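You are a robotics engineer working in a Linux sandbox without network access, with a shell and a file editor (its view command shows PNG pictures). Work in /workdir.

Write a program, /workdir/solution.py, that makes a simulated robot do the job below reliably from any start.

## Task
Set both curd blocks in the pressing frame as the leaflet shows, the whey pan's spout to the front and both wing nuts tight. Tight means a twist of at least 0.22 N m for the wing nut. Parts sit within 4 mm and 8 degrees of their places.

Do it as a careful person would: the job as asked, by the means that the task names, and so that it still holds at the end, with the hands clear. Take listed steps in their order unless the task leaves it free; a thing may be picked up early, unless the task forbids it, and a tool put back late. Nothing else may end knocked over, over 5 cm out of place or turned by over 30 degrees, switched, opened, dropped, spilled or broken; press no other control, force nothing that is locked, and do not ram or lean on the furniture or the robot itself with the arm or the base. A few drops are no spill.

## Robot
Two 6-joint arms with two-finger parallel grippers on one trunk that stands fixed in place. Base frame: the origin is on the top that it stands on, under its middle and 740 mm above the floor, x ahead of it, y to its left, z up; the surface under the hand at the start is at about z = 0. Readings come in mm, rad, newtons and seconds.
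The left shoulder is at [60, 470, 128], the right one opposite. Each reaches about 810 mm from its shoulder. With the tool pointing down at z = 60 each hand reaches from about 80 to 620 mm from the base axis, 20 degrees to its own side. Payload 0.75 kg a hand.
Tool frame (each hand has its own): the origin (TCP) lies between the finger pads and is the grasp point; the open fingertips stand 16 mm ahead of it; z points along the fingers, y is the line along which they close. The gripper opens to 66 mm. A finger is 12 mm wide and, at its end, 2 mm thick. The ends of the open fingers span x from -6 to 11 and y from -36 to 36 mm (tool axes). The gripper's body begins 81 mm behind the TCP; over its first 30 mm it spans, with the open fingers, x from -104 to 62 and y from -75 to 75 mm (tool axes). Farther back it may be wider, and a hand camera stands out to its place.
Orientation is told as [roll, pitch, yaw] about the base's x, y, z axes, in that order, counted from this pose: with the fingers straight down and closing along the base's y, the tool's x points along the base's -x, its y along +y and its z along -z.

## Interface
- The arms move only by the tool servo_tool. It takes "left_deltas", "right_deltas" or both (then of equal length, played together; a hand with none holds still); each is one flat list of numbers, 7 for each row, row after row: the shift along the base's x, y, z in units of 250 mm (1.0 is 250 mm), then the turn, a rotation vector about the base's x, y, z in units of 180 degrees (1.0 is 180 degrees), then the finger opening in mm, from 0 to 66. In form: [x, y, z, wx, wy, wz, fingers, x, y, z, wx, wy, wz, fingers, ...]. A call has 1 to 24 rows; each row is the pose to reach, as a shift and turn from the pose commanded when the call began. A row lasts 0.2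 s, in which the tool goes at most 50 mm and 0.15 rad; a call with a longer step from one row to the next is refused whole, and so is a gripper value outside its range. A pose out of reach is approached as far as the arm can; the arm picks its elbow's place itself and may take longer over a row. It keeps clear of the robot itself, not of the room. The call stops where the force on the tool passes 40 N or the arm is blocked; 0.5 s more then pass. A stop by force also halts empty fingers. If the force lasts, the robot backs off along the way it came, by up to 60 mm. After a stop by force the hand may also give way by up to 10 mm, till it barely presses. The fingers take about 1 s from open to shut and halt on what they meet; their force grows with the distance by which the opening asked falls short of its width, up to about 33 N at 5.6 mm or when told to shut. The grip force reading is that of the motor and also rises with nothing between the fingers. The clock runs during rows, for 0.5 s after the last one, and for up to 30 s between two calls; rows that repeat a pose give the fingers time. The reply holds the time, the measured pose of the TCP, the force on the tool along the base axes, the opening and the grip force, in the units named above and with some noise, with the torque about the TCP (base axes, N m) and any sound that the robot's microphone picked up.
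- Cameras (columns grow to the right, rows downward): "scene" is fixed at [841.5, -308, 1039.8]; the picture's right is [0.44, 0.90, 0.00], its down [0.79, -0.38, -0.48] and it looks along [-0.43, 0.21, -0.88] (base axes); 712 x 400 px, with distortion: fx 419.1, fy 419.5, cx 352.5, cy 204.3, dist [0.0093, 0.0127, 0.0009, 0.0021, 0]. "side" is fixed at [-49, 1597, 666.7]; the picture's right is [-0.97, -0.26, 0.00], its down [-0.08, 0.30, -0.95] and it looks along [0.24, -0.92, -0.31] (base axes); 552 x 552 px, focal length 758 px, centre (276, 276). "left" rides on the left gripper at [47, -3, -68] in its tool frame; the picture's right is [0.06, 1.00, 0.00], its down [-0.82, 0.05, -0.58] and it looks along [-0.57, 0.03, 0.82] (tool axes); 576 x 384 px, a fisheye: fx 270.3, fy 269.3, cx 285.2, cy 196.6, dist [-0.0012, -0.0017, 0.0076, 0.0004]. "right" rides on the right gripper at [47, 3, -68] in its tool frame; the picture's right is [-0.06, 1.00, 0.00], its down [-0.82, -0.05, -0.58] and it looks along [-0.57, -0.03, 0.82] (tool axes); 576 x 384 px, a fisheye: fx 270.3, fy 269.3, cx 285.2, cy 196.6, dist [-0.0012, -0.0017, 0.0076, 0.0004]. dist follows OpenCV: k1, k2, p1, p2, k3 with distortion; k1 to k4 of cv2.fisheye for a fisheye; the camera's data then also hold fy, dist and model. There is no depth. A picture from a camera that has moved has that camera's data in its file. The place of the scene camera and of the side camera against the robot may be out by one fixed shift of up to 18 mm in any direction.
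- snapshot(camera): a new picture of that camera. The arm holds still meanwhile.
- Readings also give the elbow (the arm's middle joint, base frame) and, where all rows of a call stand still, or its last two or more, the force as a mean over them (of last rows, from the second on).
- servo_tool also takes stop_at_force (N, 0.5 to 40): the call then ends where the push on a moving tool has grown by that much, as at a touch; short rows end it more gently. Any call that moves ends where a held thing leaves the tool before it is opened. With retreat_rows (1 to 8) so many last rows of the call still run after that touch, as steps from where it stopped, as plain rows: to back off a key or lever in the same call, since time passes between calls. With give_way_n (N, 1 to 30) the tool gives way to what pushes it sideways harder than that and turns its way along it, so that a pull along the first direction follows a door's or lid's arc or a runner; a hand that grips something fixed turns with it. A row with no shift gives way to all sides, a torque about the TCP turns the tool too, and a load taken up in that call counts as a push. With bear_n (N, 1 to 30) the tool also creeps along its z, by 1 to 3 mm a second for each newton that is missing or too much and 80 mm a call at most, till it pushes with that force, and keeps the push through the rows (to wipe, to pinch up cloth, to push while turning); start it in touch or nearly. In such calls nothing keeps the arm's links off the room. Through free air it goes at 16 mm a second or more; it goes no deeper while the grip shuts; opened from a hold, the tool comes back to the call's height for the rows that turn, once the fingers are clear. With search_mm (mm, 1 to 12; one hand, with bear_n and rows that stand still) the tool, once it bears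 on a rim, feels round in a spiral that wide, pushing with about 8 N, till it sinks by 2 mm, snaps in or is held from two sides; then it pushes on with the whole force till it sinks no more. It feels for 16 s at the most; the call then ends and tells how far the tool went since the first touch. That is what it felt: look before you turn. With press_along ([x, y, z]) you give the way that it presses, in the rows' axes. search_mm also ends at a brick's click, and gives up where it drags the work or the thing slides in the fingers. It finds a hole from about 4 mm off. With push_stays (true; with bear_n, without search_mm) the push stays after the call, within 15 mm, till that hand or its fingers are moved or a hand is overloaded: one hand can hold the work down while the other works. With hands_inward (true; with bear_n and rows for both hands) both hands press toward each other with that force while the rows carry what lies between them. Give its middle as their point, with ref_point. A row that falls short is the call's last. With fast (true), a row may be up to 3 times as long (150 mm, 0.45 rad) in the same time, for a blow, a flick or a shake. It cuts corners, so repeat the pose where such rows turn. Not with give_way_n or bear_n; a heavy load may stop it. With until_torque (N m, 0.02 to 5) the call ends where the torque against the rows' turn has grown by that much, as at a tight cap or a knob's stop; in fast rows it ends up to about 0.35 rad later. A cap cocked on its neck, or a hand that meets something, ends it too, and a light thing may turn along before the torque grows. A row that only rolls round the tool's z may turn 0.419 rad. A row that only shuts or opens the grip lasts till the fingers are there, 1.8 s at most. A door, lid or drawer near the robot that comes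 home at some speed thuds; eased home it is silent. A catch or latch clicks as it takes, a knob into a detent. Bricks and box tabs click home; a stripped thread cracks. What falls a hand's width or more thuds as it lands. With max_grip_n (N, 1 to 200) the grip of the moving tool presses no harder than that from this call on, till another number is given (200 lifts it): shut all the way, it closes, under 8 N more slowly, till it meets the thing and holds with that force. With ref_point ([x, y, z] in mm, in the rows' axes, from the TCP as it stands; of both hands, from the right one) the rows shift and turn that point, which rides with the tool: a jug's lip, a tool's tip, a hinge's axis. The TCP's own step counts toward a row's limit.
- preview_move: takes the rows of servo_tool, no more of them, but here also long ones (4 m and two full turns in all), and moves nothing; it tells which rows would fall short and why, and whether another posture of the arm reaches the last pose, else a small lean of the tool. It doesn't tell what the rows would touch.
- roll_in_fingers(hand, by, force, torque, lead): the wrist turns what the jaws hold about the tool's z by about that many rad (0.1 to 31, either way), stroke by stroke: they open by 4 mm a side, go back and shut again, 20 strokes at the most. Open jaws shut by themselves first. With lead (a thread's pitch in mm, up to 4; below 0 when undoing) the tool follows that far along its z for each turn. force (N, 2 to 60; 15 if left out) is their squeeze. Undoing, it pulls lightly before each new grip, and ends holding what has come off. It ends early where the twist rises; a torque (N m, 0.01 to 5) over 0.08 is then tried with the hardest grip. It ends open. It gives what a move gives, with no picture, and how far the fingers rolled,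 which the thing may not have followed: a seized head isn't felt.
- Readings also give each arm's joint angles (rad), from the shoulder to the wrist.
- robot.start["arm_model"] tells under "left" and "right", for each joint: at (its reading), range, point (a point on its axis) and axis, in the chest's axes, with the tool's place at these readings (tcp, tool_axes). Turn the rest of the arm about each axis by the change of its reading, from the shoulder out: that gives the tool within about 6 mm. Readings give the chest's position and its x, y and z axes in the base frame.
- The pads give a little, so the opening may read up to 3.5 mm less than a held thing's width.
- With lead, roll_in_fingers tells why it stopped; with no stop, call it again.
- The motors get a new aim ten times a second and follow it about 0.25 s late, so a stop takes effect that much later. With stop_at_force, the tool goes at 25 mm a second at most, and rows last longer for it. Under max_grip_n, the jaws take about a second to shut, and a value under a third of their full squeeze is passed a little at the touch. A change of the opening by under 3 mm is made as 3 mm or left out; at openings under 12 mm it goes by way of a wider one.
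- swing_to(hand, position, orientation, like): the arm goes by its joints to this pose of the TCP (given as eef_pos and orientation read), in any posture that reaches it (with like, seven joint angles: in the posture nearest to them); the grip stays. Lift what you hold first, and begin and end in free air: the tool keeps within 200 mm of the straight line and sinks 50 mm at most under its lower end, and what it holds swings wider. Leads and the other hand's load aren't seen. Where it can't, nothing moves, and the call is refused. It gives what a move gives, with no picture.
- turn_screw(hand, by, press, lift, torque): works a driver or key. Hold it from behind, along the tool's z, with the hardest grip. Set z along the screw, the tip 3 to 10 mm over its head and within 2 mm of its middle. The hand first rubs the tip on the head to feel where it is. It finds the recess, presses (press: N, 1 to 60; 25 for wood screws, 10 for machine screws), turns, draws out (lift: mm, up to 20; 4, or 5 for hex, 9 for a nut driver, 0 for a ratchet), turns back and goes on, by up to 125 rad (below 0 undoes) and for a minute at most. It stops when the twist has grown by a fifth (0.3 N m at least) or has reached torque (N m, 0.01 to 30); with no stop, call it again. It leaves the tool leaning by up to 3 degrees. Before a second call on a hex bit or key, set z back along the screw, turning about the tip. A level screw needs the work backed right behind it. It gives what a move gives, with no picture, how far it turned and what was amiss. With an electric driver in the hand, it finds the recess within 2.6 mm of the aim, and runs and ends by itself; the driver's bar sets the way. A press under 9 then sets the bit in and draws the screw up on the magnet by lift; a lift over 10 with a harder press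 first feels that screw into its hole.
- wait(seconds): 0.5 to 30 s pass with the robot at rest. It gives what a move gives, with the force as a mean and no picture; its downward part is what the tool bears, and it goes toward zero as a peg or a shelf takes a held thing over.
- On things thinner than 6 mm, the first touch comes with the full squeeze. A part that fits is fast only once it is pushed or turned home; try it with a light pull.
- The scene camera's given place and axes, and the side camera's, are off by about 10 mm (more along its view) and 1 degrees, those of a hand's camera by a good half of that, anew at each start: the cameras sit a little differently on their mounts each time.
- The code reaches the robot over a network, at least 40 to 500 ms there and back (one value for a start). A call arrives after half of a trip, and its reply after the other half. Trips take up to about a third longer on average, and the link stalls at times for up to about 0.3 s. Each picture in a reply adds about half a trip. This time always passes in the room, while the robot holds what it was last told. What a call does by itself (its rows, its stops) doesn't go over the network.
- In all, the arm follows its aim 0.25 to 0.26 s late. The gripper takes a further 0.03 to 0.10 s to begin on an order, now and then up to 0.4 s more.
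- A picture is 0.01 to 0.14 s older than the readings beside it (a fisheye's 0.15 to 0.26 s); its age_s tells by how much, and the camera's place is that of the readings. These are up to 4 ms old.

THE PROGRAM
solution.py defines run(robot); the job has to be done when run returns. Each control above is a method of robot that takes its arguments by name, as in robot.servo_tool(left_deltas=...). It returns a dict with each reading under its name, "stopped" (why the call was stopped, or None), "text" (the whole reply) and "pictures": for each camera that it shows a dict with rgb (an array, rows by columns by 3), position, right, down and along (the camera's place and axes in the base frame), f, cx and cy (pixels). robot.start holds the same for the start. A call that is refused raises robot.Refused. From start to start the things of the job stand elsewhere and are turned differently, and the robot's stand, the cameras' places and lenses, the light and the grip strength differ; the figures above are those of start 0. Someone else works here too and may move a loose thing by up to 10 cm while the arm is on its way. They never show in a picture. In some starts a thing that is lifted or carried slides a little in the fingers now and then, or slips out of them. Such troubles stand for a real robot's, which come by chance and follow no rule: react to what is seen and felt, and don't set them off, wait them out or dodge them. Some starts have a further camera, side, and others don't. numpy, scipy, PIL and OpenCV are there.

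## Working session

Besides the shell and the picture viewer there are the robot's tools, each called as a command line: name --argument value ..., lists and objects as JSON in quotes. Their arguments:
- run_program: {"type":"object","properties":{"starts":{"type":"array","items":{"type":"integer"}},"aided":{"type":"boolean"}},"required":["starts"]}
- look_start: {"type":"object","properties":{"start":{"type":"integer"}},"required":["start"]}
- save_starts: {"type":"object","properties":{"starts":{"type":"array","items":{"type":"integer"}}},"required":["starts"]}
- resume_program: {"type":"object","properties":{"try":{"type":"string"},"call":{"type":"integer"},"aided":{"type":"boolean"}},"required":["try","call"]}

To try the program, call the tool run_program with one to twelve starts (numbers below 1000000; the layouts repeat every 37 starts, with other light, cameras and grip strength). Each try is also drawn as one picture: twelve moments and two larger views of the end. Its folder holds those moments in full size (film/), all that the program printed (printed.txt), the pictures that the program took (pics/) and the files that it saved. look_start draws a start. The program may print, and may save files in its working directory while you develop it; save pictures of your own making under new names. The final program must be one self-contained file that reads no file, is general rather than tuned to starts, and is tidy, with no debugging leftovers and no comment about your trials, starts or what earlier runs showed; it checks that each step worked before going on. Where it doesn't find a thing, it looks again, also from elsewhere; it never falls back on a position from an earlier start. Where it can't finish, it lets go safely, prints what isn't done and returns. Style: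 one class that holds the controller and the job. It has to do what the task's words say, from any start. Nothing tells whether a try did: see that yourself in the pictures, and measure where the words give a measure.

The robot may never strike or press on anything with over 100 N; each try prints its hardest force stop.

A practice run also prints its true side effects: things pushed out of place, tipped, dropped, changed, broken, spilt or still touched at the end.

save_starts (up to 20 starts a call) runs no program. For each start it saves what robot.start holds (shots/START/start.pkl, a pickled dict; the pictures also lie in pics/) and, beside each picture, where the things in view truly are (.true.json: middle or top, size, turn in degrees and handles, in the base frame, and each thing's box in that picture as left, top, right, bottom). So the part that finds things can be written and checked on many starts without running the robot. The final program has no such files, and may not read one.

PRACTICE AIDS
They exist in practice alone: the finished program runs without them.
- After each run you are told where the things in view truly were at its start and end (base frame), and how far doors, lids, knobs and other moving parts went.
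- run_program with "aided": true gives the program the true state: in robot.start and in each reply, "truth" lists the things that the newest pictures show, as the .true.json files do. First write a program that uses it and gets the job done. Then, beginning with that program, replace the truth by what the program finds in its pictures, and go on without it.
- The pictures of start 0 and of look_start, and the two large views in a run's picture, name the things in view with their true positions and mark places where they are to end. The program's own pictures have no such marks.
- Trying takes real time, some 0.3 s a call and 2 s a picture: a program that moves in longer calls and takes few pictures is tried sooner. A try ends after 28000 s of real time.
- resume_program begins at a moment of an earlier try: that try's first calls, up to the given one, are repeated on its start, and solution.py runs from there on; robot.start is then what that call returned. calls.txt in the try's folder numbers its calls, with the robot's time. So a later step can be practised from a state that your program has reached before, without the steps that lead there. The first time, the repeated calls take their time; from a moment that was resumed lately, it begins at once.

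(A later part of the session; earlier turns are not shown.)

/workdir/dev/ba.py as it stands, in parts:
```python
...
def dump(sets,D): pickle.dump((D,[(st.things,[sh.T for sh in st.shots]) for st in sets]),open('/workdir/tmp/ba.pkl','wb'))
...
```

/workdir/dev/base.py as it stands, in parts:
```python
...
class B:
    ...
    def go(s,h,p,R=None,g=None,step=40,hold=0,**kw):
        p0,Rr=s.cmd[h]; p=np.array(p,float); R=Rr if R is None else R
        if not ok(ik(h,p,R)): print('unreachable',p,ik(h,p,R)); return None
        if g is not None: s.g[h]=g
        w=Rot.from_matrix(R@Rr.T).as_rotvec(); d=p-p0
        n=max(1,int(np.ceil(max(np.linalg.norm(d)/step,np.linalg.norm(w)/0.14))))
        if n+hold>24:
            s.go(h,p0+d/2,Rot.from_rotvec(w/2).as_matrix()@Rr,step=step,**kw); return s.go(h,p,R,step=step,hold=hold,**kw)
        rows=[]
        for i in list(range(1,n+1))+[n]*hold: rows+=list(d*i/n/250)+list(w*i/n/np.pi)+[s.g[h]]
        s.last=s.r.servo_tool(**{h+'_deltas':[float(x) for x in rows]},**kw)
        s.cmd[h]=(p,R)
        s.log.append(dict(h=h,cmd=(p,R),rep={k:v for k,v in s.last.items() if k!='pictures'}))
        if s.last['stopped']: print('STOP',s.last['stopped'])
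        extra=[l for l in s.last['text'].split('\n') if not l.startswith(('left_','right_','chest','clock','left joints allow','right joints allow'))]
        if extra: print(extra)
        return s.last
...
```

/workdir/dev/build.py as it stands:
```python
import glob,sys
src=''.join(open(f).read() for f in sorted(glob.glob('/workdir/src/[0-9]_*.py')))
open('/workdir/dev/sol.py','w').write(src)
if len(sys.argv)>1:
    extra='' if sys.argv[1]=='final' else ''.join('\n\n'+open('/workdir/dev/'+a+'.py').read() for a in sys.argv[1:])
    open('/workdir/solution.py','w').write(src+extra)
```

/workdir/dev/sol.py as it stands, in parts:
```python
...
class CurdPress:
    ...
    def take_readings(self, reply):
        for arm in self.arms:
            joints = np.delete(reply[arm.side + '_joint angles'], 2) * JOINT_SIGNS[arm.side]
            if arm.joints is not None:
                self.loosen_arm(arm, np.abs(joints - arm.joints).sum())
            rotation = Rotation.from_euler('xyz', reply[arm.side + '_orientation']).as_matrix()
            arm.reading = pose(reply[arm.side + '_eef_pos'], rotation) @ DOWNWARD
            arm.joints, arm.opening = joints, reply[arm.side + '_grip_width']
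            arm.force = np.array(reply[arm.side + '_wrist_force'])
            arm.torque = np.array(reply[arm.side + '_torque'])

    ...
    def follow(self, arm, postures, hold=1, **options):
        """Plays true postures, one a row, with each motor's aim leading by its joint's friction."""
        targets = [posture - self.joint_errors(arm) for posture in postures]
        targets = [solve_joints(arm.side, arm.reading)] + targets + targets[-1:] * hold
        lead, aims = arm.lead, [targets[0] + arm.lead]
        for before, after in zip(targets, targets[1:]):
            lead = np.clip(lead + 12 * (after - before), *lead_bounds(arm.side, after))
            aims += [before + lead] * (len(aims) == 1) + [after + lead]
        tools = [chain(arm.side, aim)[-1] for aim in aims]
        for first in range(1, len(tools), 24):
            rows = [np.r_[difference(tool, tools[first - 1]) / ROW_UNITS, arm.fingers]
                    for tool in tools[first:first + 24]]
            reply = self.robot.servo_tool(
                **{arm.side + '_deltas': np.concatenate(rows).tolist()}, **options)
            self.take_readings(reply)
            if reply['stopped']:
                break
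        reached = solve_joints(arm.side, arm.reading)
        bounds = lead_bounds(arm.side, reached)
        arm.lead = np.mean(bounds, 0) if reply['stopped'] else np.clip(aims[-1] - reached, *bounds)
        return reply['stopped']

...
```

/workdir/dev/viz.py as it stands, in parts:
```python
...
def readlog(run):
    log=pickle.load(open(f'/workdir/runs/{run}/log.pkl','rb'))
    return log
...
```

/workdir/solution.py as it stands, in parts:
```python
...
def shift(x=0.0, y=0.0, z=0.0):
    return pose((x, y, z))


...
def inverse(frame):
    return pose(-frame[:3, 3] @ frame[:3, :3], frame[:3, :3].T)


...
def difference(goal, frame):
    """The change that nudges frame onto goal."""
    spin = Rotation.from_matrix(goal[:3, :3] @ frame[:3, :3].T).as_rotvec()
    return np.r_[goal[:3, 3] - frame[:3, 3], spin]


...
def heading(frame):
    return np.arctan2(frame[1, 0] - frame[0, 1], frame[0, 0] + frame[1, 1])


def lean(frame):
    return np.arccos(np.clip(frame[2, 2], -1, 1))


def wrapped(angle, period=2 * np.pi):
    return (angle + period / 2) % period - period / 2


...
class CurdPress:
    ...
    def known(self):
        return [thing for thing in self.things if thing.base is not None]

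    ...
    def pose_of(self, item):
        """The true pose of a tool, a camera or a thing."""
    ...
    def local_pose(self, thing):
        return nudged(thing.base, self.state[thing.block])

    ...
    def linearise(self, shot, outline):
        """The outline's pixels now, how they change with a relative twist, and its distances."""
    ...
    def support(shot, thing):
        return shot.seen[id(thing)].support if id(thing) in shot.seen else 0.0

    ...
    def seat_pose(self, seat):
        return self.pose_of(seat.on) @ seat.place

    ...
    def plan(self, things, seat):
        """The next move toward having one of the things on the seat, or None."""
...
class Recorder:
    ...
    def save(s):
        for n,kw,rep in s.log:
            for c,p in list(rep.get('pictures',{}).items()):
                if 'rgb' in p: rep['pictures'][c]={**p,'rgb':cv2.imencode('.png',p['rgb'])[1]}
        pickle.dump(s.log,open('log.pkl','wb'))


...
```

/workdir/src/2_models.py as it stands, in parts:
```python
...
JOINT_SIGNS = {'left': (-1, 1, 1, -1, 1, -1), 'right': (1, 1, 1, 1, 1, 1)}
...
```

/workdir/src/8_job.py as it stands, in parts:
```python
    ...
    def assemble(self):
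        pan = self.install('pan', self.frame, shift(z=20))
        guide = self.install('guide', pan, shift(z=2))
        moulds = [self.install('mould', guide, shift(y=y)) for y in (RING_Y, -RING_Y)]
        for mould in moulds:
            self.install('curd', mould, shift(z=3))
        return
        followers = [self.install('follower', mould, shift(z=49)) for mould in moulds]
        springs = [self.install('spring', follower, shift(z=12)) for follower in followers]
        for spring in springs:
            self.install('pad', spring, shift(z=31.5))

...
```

```bash
cd /workdir/dev; cat > ex5.py <<'E'
import time as _time
np.set_printoptions(precision=1,suppress=True,linewidth=200)
KIND={'whey pan':'pan','mould guide':'guide','baby mould':'mould','curd block':'curd','mould follower':'follower','press spring':'spring','spring pad':'pad','pressing bar':'bar','wing nut':'nut','leaflet':'leaflet'}
LINES=[]
def say(*a): LINES.append(' '.join(str(x) for x in a))
class Dev(CurdPress):
    def n(s): return len(s.robot.log)-1
    def look(s,arm,watched=None):
        shot=super().look(arm,watched);s.mark(shot,watched);return shot
    def mark(s,shot,watched):
        s.robot.notes[s.n()]=dict(state=s.state.copy(),poses=[(t.kind,s.pose_of(t)) for t in s.known()],cam=s.pose_of(shot.arm.camera),tool=s.pose_of(shot.arm),
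            out=[(o.item.kind,o.support,s.linearise(shot,o)[0].astype(np.float32),o.found.astype(np.float32),o.normals.astype(np.float32),o.score.astype(np.float32)) for o in shot.seen.values()])
        txt=''
        if watched:
            txt='%s sup %.2f'%(watched.kind,s.support(shot,watched))
            if getattr(s,'cur',None) and s.cur.thing is watched:
                T=inverse(s.seat_pose(s.cur.seat))@s.pose_of(watched);txt+=' rel %s lean %.1f yaw %.1f'%(T[:3,3],np.degrees(lean(T)),np.degrees(wrapped(heading(T),np.pi)))
                if shot.arm.load: d=difference(s.local_pose(watched),inverse(s.cur.grip.tool));txt+=' inhand %s %s'%(-d[:3],-np.degrees(d[3:]))
        say('  ',s.n(),'look',shot.arm.side[0],txt,'|',' '.join('%s%.0f'%(o.item.kind[:2],o.support*100) for o in shot.seen.values()))
    def glide(s,arm,goal,pace=12,**k):
        r=super().glide(arm,goal,pace,**k);d=difference(s.pose_of(arm),goal)
        say('  ',s.n(),'glide err',d[:3],np.degrees(d[3:]),'F',arm.force,'w',arm.opening,r or '');return r
    def follow(s,arm,postures,hold=1,**k):
        r=super().follow(arm,postures,hold,**k)
        if r: say('  ',s.n(),'STOPPED',r);print(s.n(),'stopped',r)
        return r
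    def set_fingers(s,arm,opening,**k):
        r=super().set_fingers(arm,opening,**k);say('  ',s.n(),'fingers',opening,'->',arm.opening,'F',arm.force);return r
    def take(s,plan):
        s.cur=plan;say(s.n(),'TAKE',plan.thing.kind,plan.arm.side,'tilt %.0f cost %.1f'%(np.degrees(np.pi-lean(plan.grip.tool)),plan.cost),'relay' if plan.seat.on is None else '',s.pose_of(plan.thing)[:3,3])
        r=super().take(plan)
        if not r: print(s.n(),'take failed',plan.thing.kind)
        return r
    def put(s,plan):
        say(s.n(),'PUT');r=super().put(plan)
        if not r: print(s.n(),'put failed',plan.thing.kind)
        return r
    def install(s,kind,*a,**k):
        s.checkpoint(kind);return super().install(kind,*a,**k)
    def checkpoint(s,tag):
        d={k:v for k,v in s.__dict__.items() if k not in('robot','cur')};s.robot.points[s.n()]=pickle.dumps(d);say(s.n(),'CHECKPOINT',tag)
def run(robot):
    r=Recorder(robot);r.notes={};r.points={};c=Dev(r);t0=_time.process_time()
    try: c.run()
    except Exception: traceback.print_exc();say(traceback.format_exc())
    c.checkpoint('end');print('calls',c.n(),'cpu %.0f'%(_time.process_time()-t0))
    open('trace.txt','w').write('\n'.join(LINES));pickle.dump((r.notes,r.points),open('notes.pkl','wb'));r.save()
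E
python - <<'E'
p='/workdir/src/8_job.py';s=open(p).read()
s=s.replace("""        for mould in moulds:
            self.install('curd', mould, shift(z=3))
""","""        for mould in moulds:
            self.install('curd', mould, shift(z=3))
        return
""")
open(p,'w').write(s)
E
export OPENBLAS_NUM_THREADS=1; python build.py rec ex5; python -c "import ast;ast.parse(open('/workdir/solution.py').read())"
```

```text
(no output)
```

run_program --starts '[0]' --aided true

```text
start 0: the program ran to its end; ended at 369 s after 219 calls; force stops 0; side effects: none; picture: runs/013_start0/film.png
truly, at the start (base frame, mm): whey pan middle [269.0, 236.0, 9.0], turned -96.0 degrees; mould guide middle [424.0, 214.0, 15.0], turned 63.0 degrees; baby mould middle [462.0, -181.0, 33.0], turned 122.0 degrees; curd block middle [348.0, -289.0, 23.0], turned -72.0 degrees; mould follower middle [678.0, -317.0, 18.0], turned -125.0 degrees; press spring middle [270.0, -559.0, 20.0], turned 52.0 degrees; spring pad middle [258.0, -12.0, 9.0], turned 103.0 degrees; baby mould middle [503.0, -342.0, 33.0], turned -9.0 degrees; curd block middle [425.0, -328.0, 23.0], turned -92.0 degrees; mould follower middle [150.0, -351.0, 18.0], turned 15.0 degrees; press spring middle [439.0, -410.0, 20.0], turned 47.0 degrees; spring pad middle [281.0, 426.0, 9.0], turned -151.0 degrees; pressing bar middle [469.0, 384.0, 9.0], turned 2.0 degrees; wing nut middle [218.0, -244.0, 13.0], turned -81.0 degrees; wing nut middle [266.0, -344.0, 13.0], turned -109.0 degrees; leaflet middle [664.0, 49.0, 133.0], turned -95.0 degrees
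truly, at the end (base frame, mm): whey pan middle [352.0, -40.0, 29.0], turned -90.0 degrees; mould guide middle [368.0, -40.0, 39.0], turned -90.0 degrees; baby mould middle [367.0, -87.0, 57.0], turned 152.0 degrees; curd block middle [348.0, -289.0, 23.0], turned -72.0 degrees; mould follower middle [678.0, -317.0, 18.0], turned -125.0 degrees; press spring middle [270.0, -559.0, 20.0], turned 52.0 degrees; spring pad middle [258.0, -12.0, 9.0], turned 103.0 degrees; baby mould middle [368.0, 8.0, 57.0], turned 20.0 degrees; curd block middle [427.0, -327.0, 23.0], turned -93.0 degrees; mould follower middle [150.0, -351.0, 18.0], turned 15.0 degrees; press spring middle [439.0, -410.0, 20.0], turned 47.0 degrees; spring pad middle [281.0, 426.0, 9.0], turned -151.0 degrees; pressing bar middle [469.0, 384.0, 9.0], turned 2.0 degrees; wing nut middle [218.0, -244.0, 13.0], turned -81.0 degrees; wing nut middle [266.0, -344.0, 13.0], turned -109.0 degrees; leaflet middle [664.0, 49.0, 133.0], turned -95.0 degrees
171 take failed curd
179 take failed curd
189 take failed curd
200 take failed curd
210 take failed curd
219 take failed curd
Not done: the curd is not in its place
calls 219 cpu 31
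```

```bash
cd /workdir; sed -n '12,200p' runs/013_start0/trace.txt | cut -c1-170 | grep -v "^$" | head -165
```

```text
26 TAKE pan left tilt 16 cost 2.3  [285.1 234.4   0. ]
   28 look l  | fr98 le100 pa89 gu98 mo96 mo72 cu88 cu99 fo100 sp90 pa100 nu68 nu85
   30 look l  | fr100 le0 pa79 gu99 cu61 sp97 pa99 nu75 nu84
   31 glide err [ 2.5 -0.  -1.5] [-0.2  0.3 -0.2] F [0.8 0.9 7.9] w 16.7 
   32 glide err [2.3 0.  0.5] [-0.4 -0.2  0. ] F [ 4.  -1.8  8.7] w 16.5 
   33 glide err [ 1.5 -0.   0.5] [ 0.1 -0.4  0.4] F [ 4.3 -0.6  5.5] w 16.3 
   34 glide err [ 1.3 -0.2  0.4] [-0.  -0.3  0. ] F [2.6 0.  9.8] w 16.3 
   35 glide err [ 1.2 -0.2  0.4] [-0.1 -0.2  0.1] F [ 2.8  0.6 11.8] w 16.1 
   36 fingers 0 -> 2.4 F [ 0.8 -0.1 15.8]
   37 glide err [ -6.5   4.5 -11.3] [ 1.1  1.7 -0.5] F [ 0.7 -0.6 -5.4] w 2.4 
   38 look l pan sup 0.90 rel [-93.7 277.8  -0.4] lean 2.5 yaw -6.4 inhand [ 0.4 -0.4 -1.7] [-0.3  0.8  0.2] | fr100 le0 pa90 gu99 sp74
38 PUT
   41 look l pan sup 0.35 rel [  4.  -14.2 211.7] lean 18.9 yaw 2.1 inhand [ 0.4 -0.4 -1.6] [-0.4  0.8  0.2] | le33 pa35 mo100 mo98 fo97
   43 look l pan sup 0.83 rel [ 0.2 -0.4  3.7] lean 1.7 yaw -0.1 inhand [ 0.2 -0.3 -1.8] [-0.7  1.5  0. ] | fr100 le73 pa83 cu66
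   44 glide err [ 2.   0.8 -6.5] [0.4 0.5 0.1] F [  8.2 -11.2  -1.9] w 2.4 
   45 look l pan sup 0.91 rel [-0.6  1.1  8.4] lean 0.8 yaw 0.2 inhand [ 0.2 -0.2 -1.9] [-0.9  1.6  0.1] | fr100 le73 pa91 cu99
   46 glide err [ 1.2 -0.1 -0.6] [-0.1  0.2 -0.2] F [  8.5 -11.3  -1.1] w 2.4 
   47 look l pan sup 0.90 rel [-0.8  0.4 13. ] lean 0.3 yaw 0.0 inhand [ 0.2 -0.2 -2. ] [-1.   1.6  0.2] | fr100 le66 pa90 cu100
   48 glide err [ 1.9  0.  -2.7] [-0.  -0.1 -0.1] F [ 3.7 -3.7 -1.4] w 2.4 
   49 look l pan sup 0.94 rel [-0.2  0.4 10.6] lean 0.0 yaw 0.0 inhand [ 0.1 -0.2 -2.1] [-1.2  1.6  0.2] | fr100 le68 pa94 cu98
   50 glide err [ 2.  -0.4  3.5] [-0.  -0.2 -0.2] F [-1.5  3.9  1.7] w 2.4 
   51 glide err [ 1.   0.1 -1.9] [-0.3  0.  -0.1] F [  8.  -10.4   0.7] w 2.4 
   52 look l pan sup 0.91 rel [-1.3  0.   0.9] lean 2.2 yaw -0.2 inhand [ 0.   0.2 -1.6] [-3.3  1.6  0.5] | fr100 le70 pa91
   53 glide err [ 1.2 -0.4 -0.6] [-0.4  0.1 -0.1] F [ 6.7 -9.2  1.2] w 2.4 
   54 fingers 17 -> 17.6 F [-1.2  3.1 -2.5]
   55 glide err [ 0.1 -1.6 -2.3] [-0.1 -0.2 -0.3] F [-1.8  3.9 -3.8] w 17.6 
   56 look l pan sup 0.83 rel [-0.8 -1.9 -0.4] lean 0.3 yaw -0.4 | fr100 le67 pa83 mo97 mo55 cu96 sp56 pa80
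56 CHECKPOINT guide
56 TAKE guide left tilt 24 cost 1.0  [422.5 213.2  -0. ]
   59 look l  | fr100 le100 pa91 ba100 gu98 pa86
   61 look l  | fr94 ba61 gu97
   62 glide err [ 0.3  1.1 -2.3] [ 0.3  0.3 -0.2] F [-2.7  1.   0.4] w 25.5 
   63 glide err [-0.4  0.4 -1.5] [ 0.   0.3 -0.2] F [1.  0.7 2.8] w 25.5 
   64 fingers 0 -> 11.0 F [ 7.4 -4.4 11. ]
   65 glide err [-1.2  0.4 -5.6] [ 0.3  0.5 -0.1] F [ 0.2  0.2 -3.3] w 11.0 
   66 look l guide sup 0.97 rel [ 51.9 257.9   2.8] lean 0.6 yaw -26.4 inhand [ 1.  -0.1  0.9] [0.2 0.1 0.2] | fr94 ba98 gu97
66 PUT
   69 look l guide sup 0.97 rel [  0.6 -10.2 260.6] lean 18.4 yaw -7.7 inhand [ 1.  -0.   0.8] [ 0.3 -0.   0.2] | fr92 le86 pa100 gu97 mo93 mo100 cu95 cu100 fo100 sp93 sp
   71 look l guide sup 0.91 rel [ 2.7 -6.4 16.2] lean 0.2 yaw -0.5 inhand [ 0.8 -0.5  1.1] [ 1.7 -0.1  0.3] | fr100 pa93 gu91 mo100 cu72
   72 glide err [ 1.9 -1.7 -6.4] [ 0.1 -0.1 -0.5] F [  4.8 -11.9   7.8] w 11.2 
   73 look l guide sup 0.90 rel [ 1.1 -0.7 14.8] lean 3.5 yaw -0.9 inhand [-0.3 -0.9  1.1] [ 3.  -3.   0.5] | fr100 pa88 gu90 mo100 cu100 pa91
   74 glide err [  1.1   1.5 -13.9] [ 1.7  1.  -0.1] F [-5.1  9.2  1.7] w 11.2 
   75 look l guide sup 0.83 rel [-0.5  2.8  5.9] lean 2.5 yaw 0.2 inhand [-1.3 -0.8  1.7] [ 2.4 -5.3  0.8] | fr100 pa71 gu83 mo100 pa76
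   76 glide err [  3.    0.4 -11.4] [ 1.1  0.6 -0.2] F [-3.4  8.9 -1.3] w 11.2 
   77 look l guide sup 0.86 rel [0.4 2.5 8. ] lean 2.0 yaw -0.3 inhand [-1.2 -0.4  1.4] [ 1.6 -5.8  0.4] | fr99 pa83 gu86 mo99 pa68
   78 glide err [  3.1   0.3 -15.1] [1.1 0.9 0.2] F [  4.5 -12.4  -0.9] w 11.0 
   79 look l guide sup 0.80 rel [0.6 2.1 4.7] lean 1.5 yaw 0.1 inhand [-1.2 -0.5  1.5] [ 1.5 -5.8  0.3] | fr99 pa87 gu80 mo99 pa80
   80 glide err [ 3.4 -0.2 -3.1] [0.2 0.5 0. ] F [ 2.8 -6.  -2.3] w 11.0 
   81 look l guide sup 0.89 rel [ 0.8  1.4 16.3] lean 0.5 yaw -0.0 inhand [-1.2 -0.4  1.5] [ 1.5 -5.8  0.2] | fr100 pa87 gu89 mo97 pa86
   82 glide err [ 3.8 -0.4  2.7] [-0.1 -0.3  0. ] F [  5.6 -13.2   0.6] w 11.0 
   83 look l guide sup 0.93 rel [ 1.5  1.2 22.2] lean 0.4 yaw 0.0 inhand [-1.2 -0.4  1.5] [ 1.5 -5.9  0.2] | fr99 pa85 gu93 mo96 pa89
   84 glide err [ 1.4 -0.1 -1.4] [-0.   0.2  0.2] F [-4.1  7.4 -1.4] w 11.0 
   85 look l guide sup 0.91 rel [-1.   1.7 18.6] lean 0.2 yaw 0.2 inhand [-1.2 -0.4  1.5] [ 1.4 -5.9  0.2] | fr100 pa88 gu91 mo100 pa92
   86 glide err [ 2.2 -2.9  1.2] [-0.1  0.1 -0.1] F [-4.8 10.8 -1.1] w 11.0 
   87 look l guide sup 0.91 rel [-0.2 -1.3 20.7] lean 0.0 yaw -0.1 inhand [-1.2 -0.4  1.5] [ 1.4 -5.9  0.2] | fr99 pa93 gu91 mo100 pa93
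   88 glide err [ 3.2 -3.7  4.4] [-0.2 -0.1 -0.1] F [ 2.6 -7.7  4.1] w 11.4 
   89 glide err [ 1.1  0.2 -1.9] [-0.1 -0.1  0. ] F [ 4.  -8.8  1.4] w 11.2 
   90 look l guide sup 0.77 rel [-0.7  1.9  6.9] lean 0.2 yaw 0.3 inhand [-1.5 -0.3  1.5] [ 1.4 -6.   0.4] | fr100 pa87 gu77 mo100 pa84
   91 glide err [ 2.9 -2.3  1.5] [-0.1 -0.  -0.2] F [-7.5 11.8  9.5] w 11.2 
   92 glide err [ 2.8 -1.7  1.3] [-0.6 -0.4 -0.2] F [  5.3 -11.8   8.6] w 11.2 
   93 glide err [ 1.4 -0.3  1.5] [-0.5 -0.3  0.4] F [  5.3 -12.3   9.6] w 11.2 
   94 glide err [1.1 0.2 1.7] [ 0.4 -0.   0.6] F [-0.7  5.1 17.4] w 11.2 
   95 fingers 25.6 -> 24.2 F [-2.4  7.3 18.8]
   96 glide err [ -5.3   2.5 -22.5] [ 1.2  1.6 -0.3] F [-0.1  0.7  0.4] w 25.3 
   97 look l guide sup 0.86 rel [-1.2  0.6  1.5] lean 0.7 yaw -0.0 | fr98 pa85 gu86 mo99 pa78
97 CHECKPOINT mould
97 TAKE mould right tilt 8 cost 0.3  [ 500.5 -344.2    0. ]
   101 look r  | fr100 le69 pa33 mo93 mo100 cu100 fo100
   103 look r  | fr89 le77 mo93 mo100 cu100 fo98
   104 glide err [-2.4  0.1 -9.6] [-0.2  1.1 -0.2] F [ 5.9  2.6 -0.5] w 66.0 
   105 glide err [-0.4 -0.5 -4.6] [-0.2  0.7 -0.1] F [ 0.6  0.2 -3.9] w 66.0 
   106 glide err [-0.   0.2  5.4] [ 0.3 -0.4  0.1] F [0.5 0.6 1.9] w 66.0 
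   107 glide err [-1.4 -0.1  0.3] [ 0.1 -0.3  0. ] F [-0.3  0.6  3.3] w 66.0 
   108 glide err [-2.3  0.2 -3.5] [0.  0.5 0.2] F [-6.  -1.2 -0.7] w 66.0 
   109 glide err [ 0.  -0.6 -1.3] [-0.1  0.2  0.1] F [-0.8  0.5 -1.9] w 66.0 
   110 fingers 0 -> 58.1 F [1.3 1.1 0. ]
   111 glide err [-1.6  0.1 -6.2] [-0.1  0.8  0.3] F [ 0.1 -0.1 -4. ] w 58.1 
   112 look r mould sup 0.98 rel [ 134.7 -352.9    2.1] lean 0.4 yaw 30.5 inhand [0.2 0.  0.8] [0.1 0.2 0.3] | fr100 le78 mo93 mo98 cu100 fo100
112 PUT
   115 look r mould sup 0.75 rel [  6.1  12.2 177.3] lean 11.4 yaw 60.3 inhand [0. 0. 1.] [ 0.2 -0.1  0.3] | fr98 le66 pa93 gu85 mo75
   117 look r mould sup 0.91 rel [-2.2 -1.1 14.6] lean 1.0 yaw 60.4 inhand [0.2 0.  1.1] [0.1 0.2 0.4] | fr100 le79 pa100 ba77 gu86 mo91
   118 glide err [-0.4 -0.2 -2.2] [-0.2  0.1 -0. ] F [ 5.9 10.1  1. ] w 58.1 
   119 look r mould sup 0.73 rel [-0.2 -0.2 11.7] lean 0.2 yaw 60.0 inhand [0.2 0.  1.2] [0.1 0.2 0.4] | fr100 le80 pa98 ba90 gu81 mo73
   120 glide err [-0.4 -1.3 -0.8] [-0.2  0.1 -0.1] F [4.4 7.8 2.9] w 58.1 
   121 look r mould sup 0.87 rel [-0.3 -1.2  1. ] lean 0.1 yaw 60.0 inhand [0.2 0.  1.3] [0.1 0.3 0.4] | fr100 le80 pa98 ba62 gu89 mo87
   122 fingers 66.0 -> 66.0 F [2.5 4.7 0.4]
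   123 glide err [ 0.2 -0.4 -1.6] [ 0.  -0.  -0.1] F [-0.1  0.9 -3.5] w 66.0 
   124 look r mould sup 0.83 rel [ 0.  -0.6  0.1] lean 0.3 yaw 0.1 | fr96 le78 pa100 ba93 gu91 mo83
124 CHECKPOINT mould
124 TAKE mould right tilt 8 cost 0.1  [ 459.3 -182.6    0.1]
   126 look r  | fr97 le91 pa23 gu93 mo97 mo100 cu98 sp100
   128 look r  | fr97 le95 pa21 gu95 mo97 cu98
   129 glide err [-2.2 -0.6 -2.3] [-0.1  0.7 -0.2] F [0.5 0.9 2.9] w 66.0 
   130 glide err [-1.4 -0.6 -0.6] [-0.2  0.5 -0. ] F [-2.7 -1.9 -0.4] w 66.0 
   131 glide err [ 0.4  0.1 -0.5] [ 0.  -0.1 -0. ] F [ 4.9  3.4 -0.8] w 66.0 
   132 fingers 0 -> 58.1 F [7.  4.8 1.1]
   133 glide err [-1.3 -1.2 -6.7] [-0.7  0.4  0.2] F [ 1.1  0.8 -3.6] w 58.1 
   134 look r mould sup 0.87 rel [ 93.4 -94.3   0.5] lean 0.7 yaw 15.6 inhand [-1.3  0.1  0.3] [-0.1 -0.4  0.1] | fr97 le93 pa11 gu96 mo87 cu100
134 PUT
   136 look r mould sup 0.69 rel [ 15.1  18.2 253.9] lean 21.9 yaw 44.5 inhand [-1.2 -0.2  0.2] [ 0.2 -0.3  0.1] | fr92 le52 pa91 gu92 mo69 mo94 fo97
   138 look r mould sup 0.85 rel [-1.9 -0.9 27.8] lean 0.5 yaw 45.2 inhand [-1.  -0.2  0.2] [ 0.2 -0.2  0.1] | fr99 le100 pa82 gu83 mo85 mo80 pa90
   139 glide err [-2.2 -1.1 -3.4] [ 0.   0.1 -0. ] F [0.2 1.5 2.4] w 58.1 
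   140 look r mould sup 0.93 rel [-2.3 -1.5 11. ] lean 0.6 yaw 45.0 inhand [-1.7 -0.3  0.4] [ 0.2 -0.8  0.1] | fr99 le100 pa80 gu87 mo93 mo91 pa88
   141 glide err [-1.8 -1.  -2.2] [-0.3  0.5 -0. ] F [-3.4 -4.  -0.6] w 58.1 
   142 look r mould sup 0.91 rel [-1.8 -1.2 10.9] lean 0.5 yaw 45.1 inhand [-1.7 -0.3  0.3] [ 0.3 -0.8  0.1] | fr100 le100 pa84 gu84 mo91 mo89 pa87
   143 glide err [-0.2  1.1  0.8] [ 0.1 -0.  -0. ] F [-1.8 -2.4 -1.7] w 58.1 
   144 look r mould sup 0.86 rel [ 0.9  1.5 13.5] lean 0.8 yaw 45.1 inhand [-1.  -0.   0.1] [ 0.1 -0.2  0.1] | fr99 le100 pa78 gu71 mo86 mo89 pa86
   145 glide err [ 0.8  0.7 -0.9] [ 0.3 -0.   0.1] F [-4.  -4.6 -0.7] w 58.1 
   146 look r mould sup 0.88 rel [ 1.2  1.3 12.3] lean 0.4 yaw 45.3 inhand [-1.  -0.   0.1] [ 0.  -0.2  0.1] | fr99 le100 pa80 gu77 mo88 mo89 pa90
   147 glide err [ 0.3  0.8 -1.1] [ 0.  -0.1 -0.3] F [-0.8 -2.6 -1.1] w 58.1 
   148 look r mould sup 0.90 rel [ 0.6  0.6 12. ] lean 0.1 yaw 44.8 inhand [-1.  -0.   0.1] [ 0.1 -0.2  0.1] | fr99 le100 pa78 gu73 mo90 mo87 pa90
   149 glide err [-1.8 -0.2 -0.6] [-0.2  0.5 -0. ] F [ 3.3  3.6 -0.9] w 58.1 
   150 look r mould sup 0.87 rel [-1.9 -0.4 12.5] lean 0.5 yaw 45.0 inhand [-1.  -0.1  0.1] [ 0.1 -0.2  0.1] | fr99 le100 pa78 gu81 mo87 mo93 pa88
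   151 glide err [-1.9 -1.3 -2.2] [-0.2  0.3 -0.1] F [ 4.2  4.7 -1. ] w 58.1 
   152 look r mould sup 0.93 rel [-2.2 -1.7 11.3] lean 1.0 yaw 45.0 inhand [-1.7 -0.3  0.3] [ 0.3 -0.8  0.2] | fr99 le100 pa83 gu85 mo93 mo87 pa86
   153 glide err [-1.2 -0.6 -1. ] [-0.2  0.3 -0.1] F [6.3 7.2 0.4] w 58.1 
   154 look r mould sup 0.93 rel [-1.1 -0.7 11.8] lean 0.4 yaw 44.9 inhand [-1.7 -0.3  0.3] [ 0.3 -0.8  0.2] | fr99 le100 pa80 gu86 mo93 mo89 pa87
   155 glide err [-1.7 -0.1 -0.6] [ 0.2 -0.1 -0. ] F [2.2 1.9 5.4] w 58.1 
   156 look r mould sup 0.92 rel [-0.9  0.3  1.4] lean 0.2 yaw 45.1 inhand [-1.6 -0.3  0.3] [ 0.3 -0.8  0.2] | fr100 le100 pa80 gu80 mo92 mo84 pa80
   157 glide err [-1.8  0.1  1.1] [0.2 0.  0.1] F [-5.3 -6.1  0.4] w 58.1 
   158 fingers 66.0 -> 66.0 F [-5.4 -6.3 -0.7]
   159 glide err [ 0.1 -0.5 -2.8] [-0.3  0.1 -0.1] F [-0.2  0.6 -3.2] w 66.0 
   160 look r mould sup 0.88 rel [-0.7  0.3  0.2] lean 0.1 yaw 0.3 | fr99 le98 pa87 ba100 gu82 mo88 mo82 pa91
160 CHECKPOINT curd
160 TAKE curd right tilt 16 cost 1.8  [ 420.8 -330.6   -0.1]
   163 look r  | fr94 le72 pa78 gu77 cu98 cu100 fo100 sp100
   165 look r  | fr76 le74 pa67 cu99 cu100 fo96 sp87
   166 glide err [-0.5 -0.5 -1. ] [0.  0.  0.1] F [-0.6 -0.7  1.8] w 66.0 
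   167 glide err [-1.8  0.7 -1.2] [0.1 0.  0.5] F [-0.3  0.8  2. ] w 66.0 
   168 glide err [-1.7 -0.1 -2.5] [ 0.   0.3 -0.3] F [-3.3 -1.8  1.1] w 66.0 
   169 glide err [-0.1 -0.3 -0.6] [-0.   0.3 -0.1] F [-0.2 -0.2 -2.3] w 66.0 
   170 fingers 0 -> 43.6 F [ 1.   0.  -0.3]
   171 fingers 64 -> 64.0 F [ 0.6  0.5 -1.1]
171 TAKE curd right tilt 16 cost 1.8  [ 420.8 -330.9   -0.1]
   173 look r  | fr88 le73 pa81 gu95 cu100 cu100 fo99 sp94
   175 look r  | fr79 le76 cu99 cu100 fo98 sp87
   176 glide err [ 0.1 -0.1  0.3] [ 0.2 -0.1  0.3] F [0.2 0.2 2.4] w 64.0 
   177 glide err [-0.8 -0.4 -0.9] [ 0.2 -0.1  0.3] F [1.6 0.  2.1] w 64.0 
   178 fingers 0 -> 42.5 F [-0.3 -0.9  1.7]
   179 fingers 64 -> 63.8 F [-0.4  1.2  0.8]
179 TAKE curd right tilt 16 cost 1.8  [ 421.8 -331.6   -0.1]
   181 look r  | fr88 le74 pa84 gu82 cu99 cu100 fo100 sp90
   183 look r  | fr82 le77 cu98 cu100 fo98 sp86
   184 glide err [-1.8 -1.  -0.5] [ 0.2  0.  -0.2] F [0.7 0.6 2.4] w 63.8 
   185 glide err [-2.6 -1.3 -3. ] [-0.   0.6 -0.3] F [-3.3 -1.7  1.2] w 63.8 
   186 glide err [-0.5  0.1 -1.5] [-0.   0.2  0.2] F [ 0.   0.2 -1.7] w 63.8 
   187 glide err [ 0.8  0.4 -0.2] [ 0.1 -0.2  0.4] F [-0.4 -0.4 -1.7] w 63.8 
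   188 fingers 0 -> 42.2 F [-0.5 -1.6 -1.1]
   189 fingers 64 -> 63.6 F [ 0.5  0.4 -2.2]
189 TAKE curd right tilt 16 cost 1.8  [ 421.9 -331.5   -0.1]
   191 look r  | fr83 le73 pa84 gu90 cu100 cu100 fo98 sp90
   193 look r  | fr83 le76 pa71 cu96 cu100 fo100 sp87
   194 glide err [-0.7  0.3 -0.6] [ 0.1  0.2 -0.1] F [-0.1 -0.6  2.7] w 63.6 
   195 glide err [-0.3 -1.4 -2.2] [0.  0.2 0.1] F [-0.1  0.3  2.5] w 63.6 
   196 glide err [-0.2 -1.5 -2.1] [-0.1  0.2 -0.5] F [ 0.9  0.4 -1.8] w 63.6 
   197 glide err [-0.6  0.  -1.4] [-0.   0.1 -0.4] F [ 0.1  0.  -3.4] w 63.6 
   198 glide err [-1.1 -0.1 -1.2] [-0.2  0.3  0.1] F [-1.   0.4 -3.9] w 63.6 
   199 fingers 0 -> 42.9 F [0.7 1.3 0.5]
   200 fingers 64 -> 63.8 F [ 1.1  0.1 -2.4]
200 TAKE curd right tilt 16 cost 1.8  [ 422.4 -331.6   -0.1]
   202 look r  | fr84 le74 pa80 gu100 cu99 cu100 fo99 sp90
   204 look r  | fr79 le77 pa83 cu99 cu100 fo100 sp86
   205 glide err [-0.5  0.9 -0.6] [0.2 0.  0.2] F [0.1 0.3 2.5] w 63.8 
   206 glide err [ 0.6 -0.  -1.3] [0.2 0.  0.2] F [-0.7  0.6  2.6] w 63.8 
   207 glide err [ 0.8 -0.6 -1.5] [ 0.1 -0.1 -0.5] F [ 2.8  0.5 -1.1] w 63.8 
```

```bash
cd /workdir/dev; export OPENBLAS_NUM_THREADS=1; cat > t17.py <<'E'
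from viz import *
import sys
np.set_printoptions(precision=1,suppress=True,linewidth=200)
log=readlog(sys.argv[1]);side=sys.argv[2];prev=None
for n,(name,kw,rep) in enumerate(log):
    if name!='servo_tool': continue
    q=np.delete(rep[side+'_joint angles'],2)*JOINT_SIGNS[side]
    if int(sys.argv[3])<=n<=int(sys.argv[4]) and side+'_deltas' in kw:
        rows=np.reshape(kw[side+'_deltas'],(-1,7));ex=[l for l in rep['text'].split('\n') if not l.startswith(('left_','right_','chest','clock','left joints allow','right joints allow'))]
        print(n,len(rows),'first',rows[0,:3]*250,'last',rows[-1,:3]*250,'moved',np.subtract(rep[side+'_eef_pos'],pp),'q',q.round(2).tolist(),'dq',(q-prev)*1e3,ex)
    prev=q;pp=rep[side+'_eef_pos']
print(log[int(sys.argv[3])+1][2]['text'][:1500])
E
python t17.py 013_start0 left 69 96
```

```text
70 22 first [ 1.2  0.7 -0. ] last [   8.2   -3.5 -248.1] moved [   5.2   -5.1 -241.3] q [-1.18, 0.91, 0.72, 0.42, 1.38, 1.96] dq [  11.  241.  294.  -11. -133. -199.] []
72 7 first [-1.6 -0.9 -0.1] last [-4.8  5.4  4.3] moved [-2.8  6.  -2.1] q [-1.18, 0.87, 0.8, 0.44, 1.34, 1.95] dq [ -4. -39.  82.  12. -37. -19.] []
74 4 first [  2.5   1.6 -21. ] last [  2.8   2.1 -15.7] moved [-0.2  3.2 -9.3] q [-1.16, 0.95, 0.66, 0.38, 1.47, 2.0] dq [  16.   82. -144.  -56.  128.   56.] []
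76 7 first [1.5 0.1 2.4] last [ 2.2 -1.1 16.5] moved [2.  0.4 2.3] q [-1.15, 0.96, 0.64, 0.34, 1.48, 2.03] dq [ 17.   6. -26. -41.  14.  28.] []
78 7 first [ 1.3  0.9 -0.3] last [ 1.5  0.3 11.6] moved [ 0.7  0.3 -3.4] q [-1.14, 0.94, 0.66, 0.32, 1.46, 2.02] dq [  7. -11.  28. -18. -25.  -9.] []
80 7 first [-0.   0.  -0.1] last [-1.4 -0.9 15.1] moved [ 0.5 -0.1 11.8] q [-1.14, 0.92, 0.68, 0.32, 1.45, 2.02] dq [  0. -26.  12.  -2.  -5.   0.] []
82 4 first [-0.   0.  -0.1] last [-1.3 -1.1  3.6] moved [0.6 0.  6. ] q [-1.14, 0.9, 0.69, 0.33, 1.44, 2.02] dq [ -1. -14.  11.   9.  -7.  -5.] []
84 4 first [ -0.7   0.6 -21.5] last [ -2.3  -0.6 -23.6] moved [-2.5  0.6 -3.9] q [-1.14, 0.9, 0.7, 0.32, 1.44, 2.01] dq [ 0.  0.  9. -7. -2. -4.] []
86 4 first [ 0.3 -0.3 -2.2] last [ 1.  -2.  -0.8] moved [ 0.9 -2.9  2.2] q [-1.14, 0.92, 0.65, 0.32, 1.46, 2.02] dq [ -2.  18. -41.   0.  20.   9.] []
88 7 first [0.7 0.1 3.7] last [ 3.2  1.8 -2.3] moved [ 0.7 -0.9 -7.7] q [-1.14, 0.92, 0.68, 0.32, 1.43, 2.01] dq [  0.   0.  27.   2. -30.  -9.] []
89 4 first [-1.7 -1.  -0.2] last [-4.8  2.5 -4.7] moved [-2.   3.7 -6.4] q [-1.14, 0.9, 0.74, 0.33, 1.4, 2.0] dq [  0. -23.  64.   3. -38. -15.] []
91 7 first [ -0.2   0.5 -20.8] last [  2.6   0.1 -30. ] moved [ 1.6 -2.5 -5.7] q [-1.14, 0.92, 0.73, 0.32, 1.39, 2.01] dq [  0.  19. -19.  -1.  -2.  10.] []
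92 4 first [-0.1 -1.8 14.9] last [-3.   0.4 13.3] moved [-0.1  0.5 -0.2] q [-1.14, 0.9, 0.76, 0.33, 1.37, 2.0] dq [  0. -16.  31.   3. -25.  -7.] []
93 4 first [-0.4 -0.2 -0.1] last [-3.2  1.5 -1.6] moved [-1.4  1.3  0.1] q [-1.14, 0.9, 0.76, 0.33, 1.37, 1.99] dq [ -2.  -3.   7.   2.   2. -12.] []
94 4 first [ -0.6   1.3 -20.1] last [ -2.    1.7 -21.7] moved [-0.4  0.5  0.1] q [-1.14, 0.92, 0.73, 0.33, 1.4, 1.99] dq [  0.  17. -31.   0.  33.   3.] []
95 2 first [0. 0. 0.] last [0. 0. 0.] moved [0.3 1.9 0.2] q [-1.14, 0.92, 0.73, 0.33, 1.41, 2.0] dq [ 0.  0. -2.  3.  9.  4.] []
96 10 first [ 0.8 -1.6 10.2] last [-0.   0.4 42.1] moved [-5.3  2.6 17.2] q [-1.15, 0.92, 0.66, 0.31, 1.5, 2.03] dq [ -2.   4. -68. -21.  91.  33.] []
clock: 134.1
left_eef_pos: [364.7, -53.2, 68.2]
left_orientation: [-0.054, 0.438, 3.075]
left_wrist_force: [-0.2, -2.7, 4.4]
left_mean force: [0.16, -2.5, 5.0]
left_torque: [-0.11, -0.01, 0.02]
left_grip_width: 11.2
left_grasp_force: 19.0
left_joint angles: [1.176, 0.906, 0.0, 0.723, -0.424, 1.377, -1.965]
left_elbow: [165.1, 218.0, 266.1]
right_eef_pos: [261.6, -477.5, 291.4]
right_orientation: [-0.047, -0.038, -0.089]
right_wrist_force: [-0.7, 0.0, 0.2]
right_mean force: [-0.1, -0.37, 0.08]
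right_torque: [0.02, -0.01, 0.01]
right_grip_width: 66.0
right_grasp_force: 0.0
right_joint angles: [0.012, -0.517, 0.0, 1.843, -0.052, 1.782, 0.091]
right_elbow: [-35.9, -471.0, 417.9]
left joints allow a turn about the tool's z of: [1.047, -4.887]
chest position: [-0.1, 0.1, 127.8]
chest axes: [[1.0, 0.0, 0.0], [0.0, 1.0, 0.0], [0.0, 0.0, 1.0]]
```

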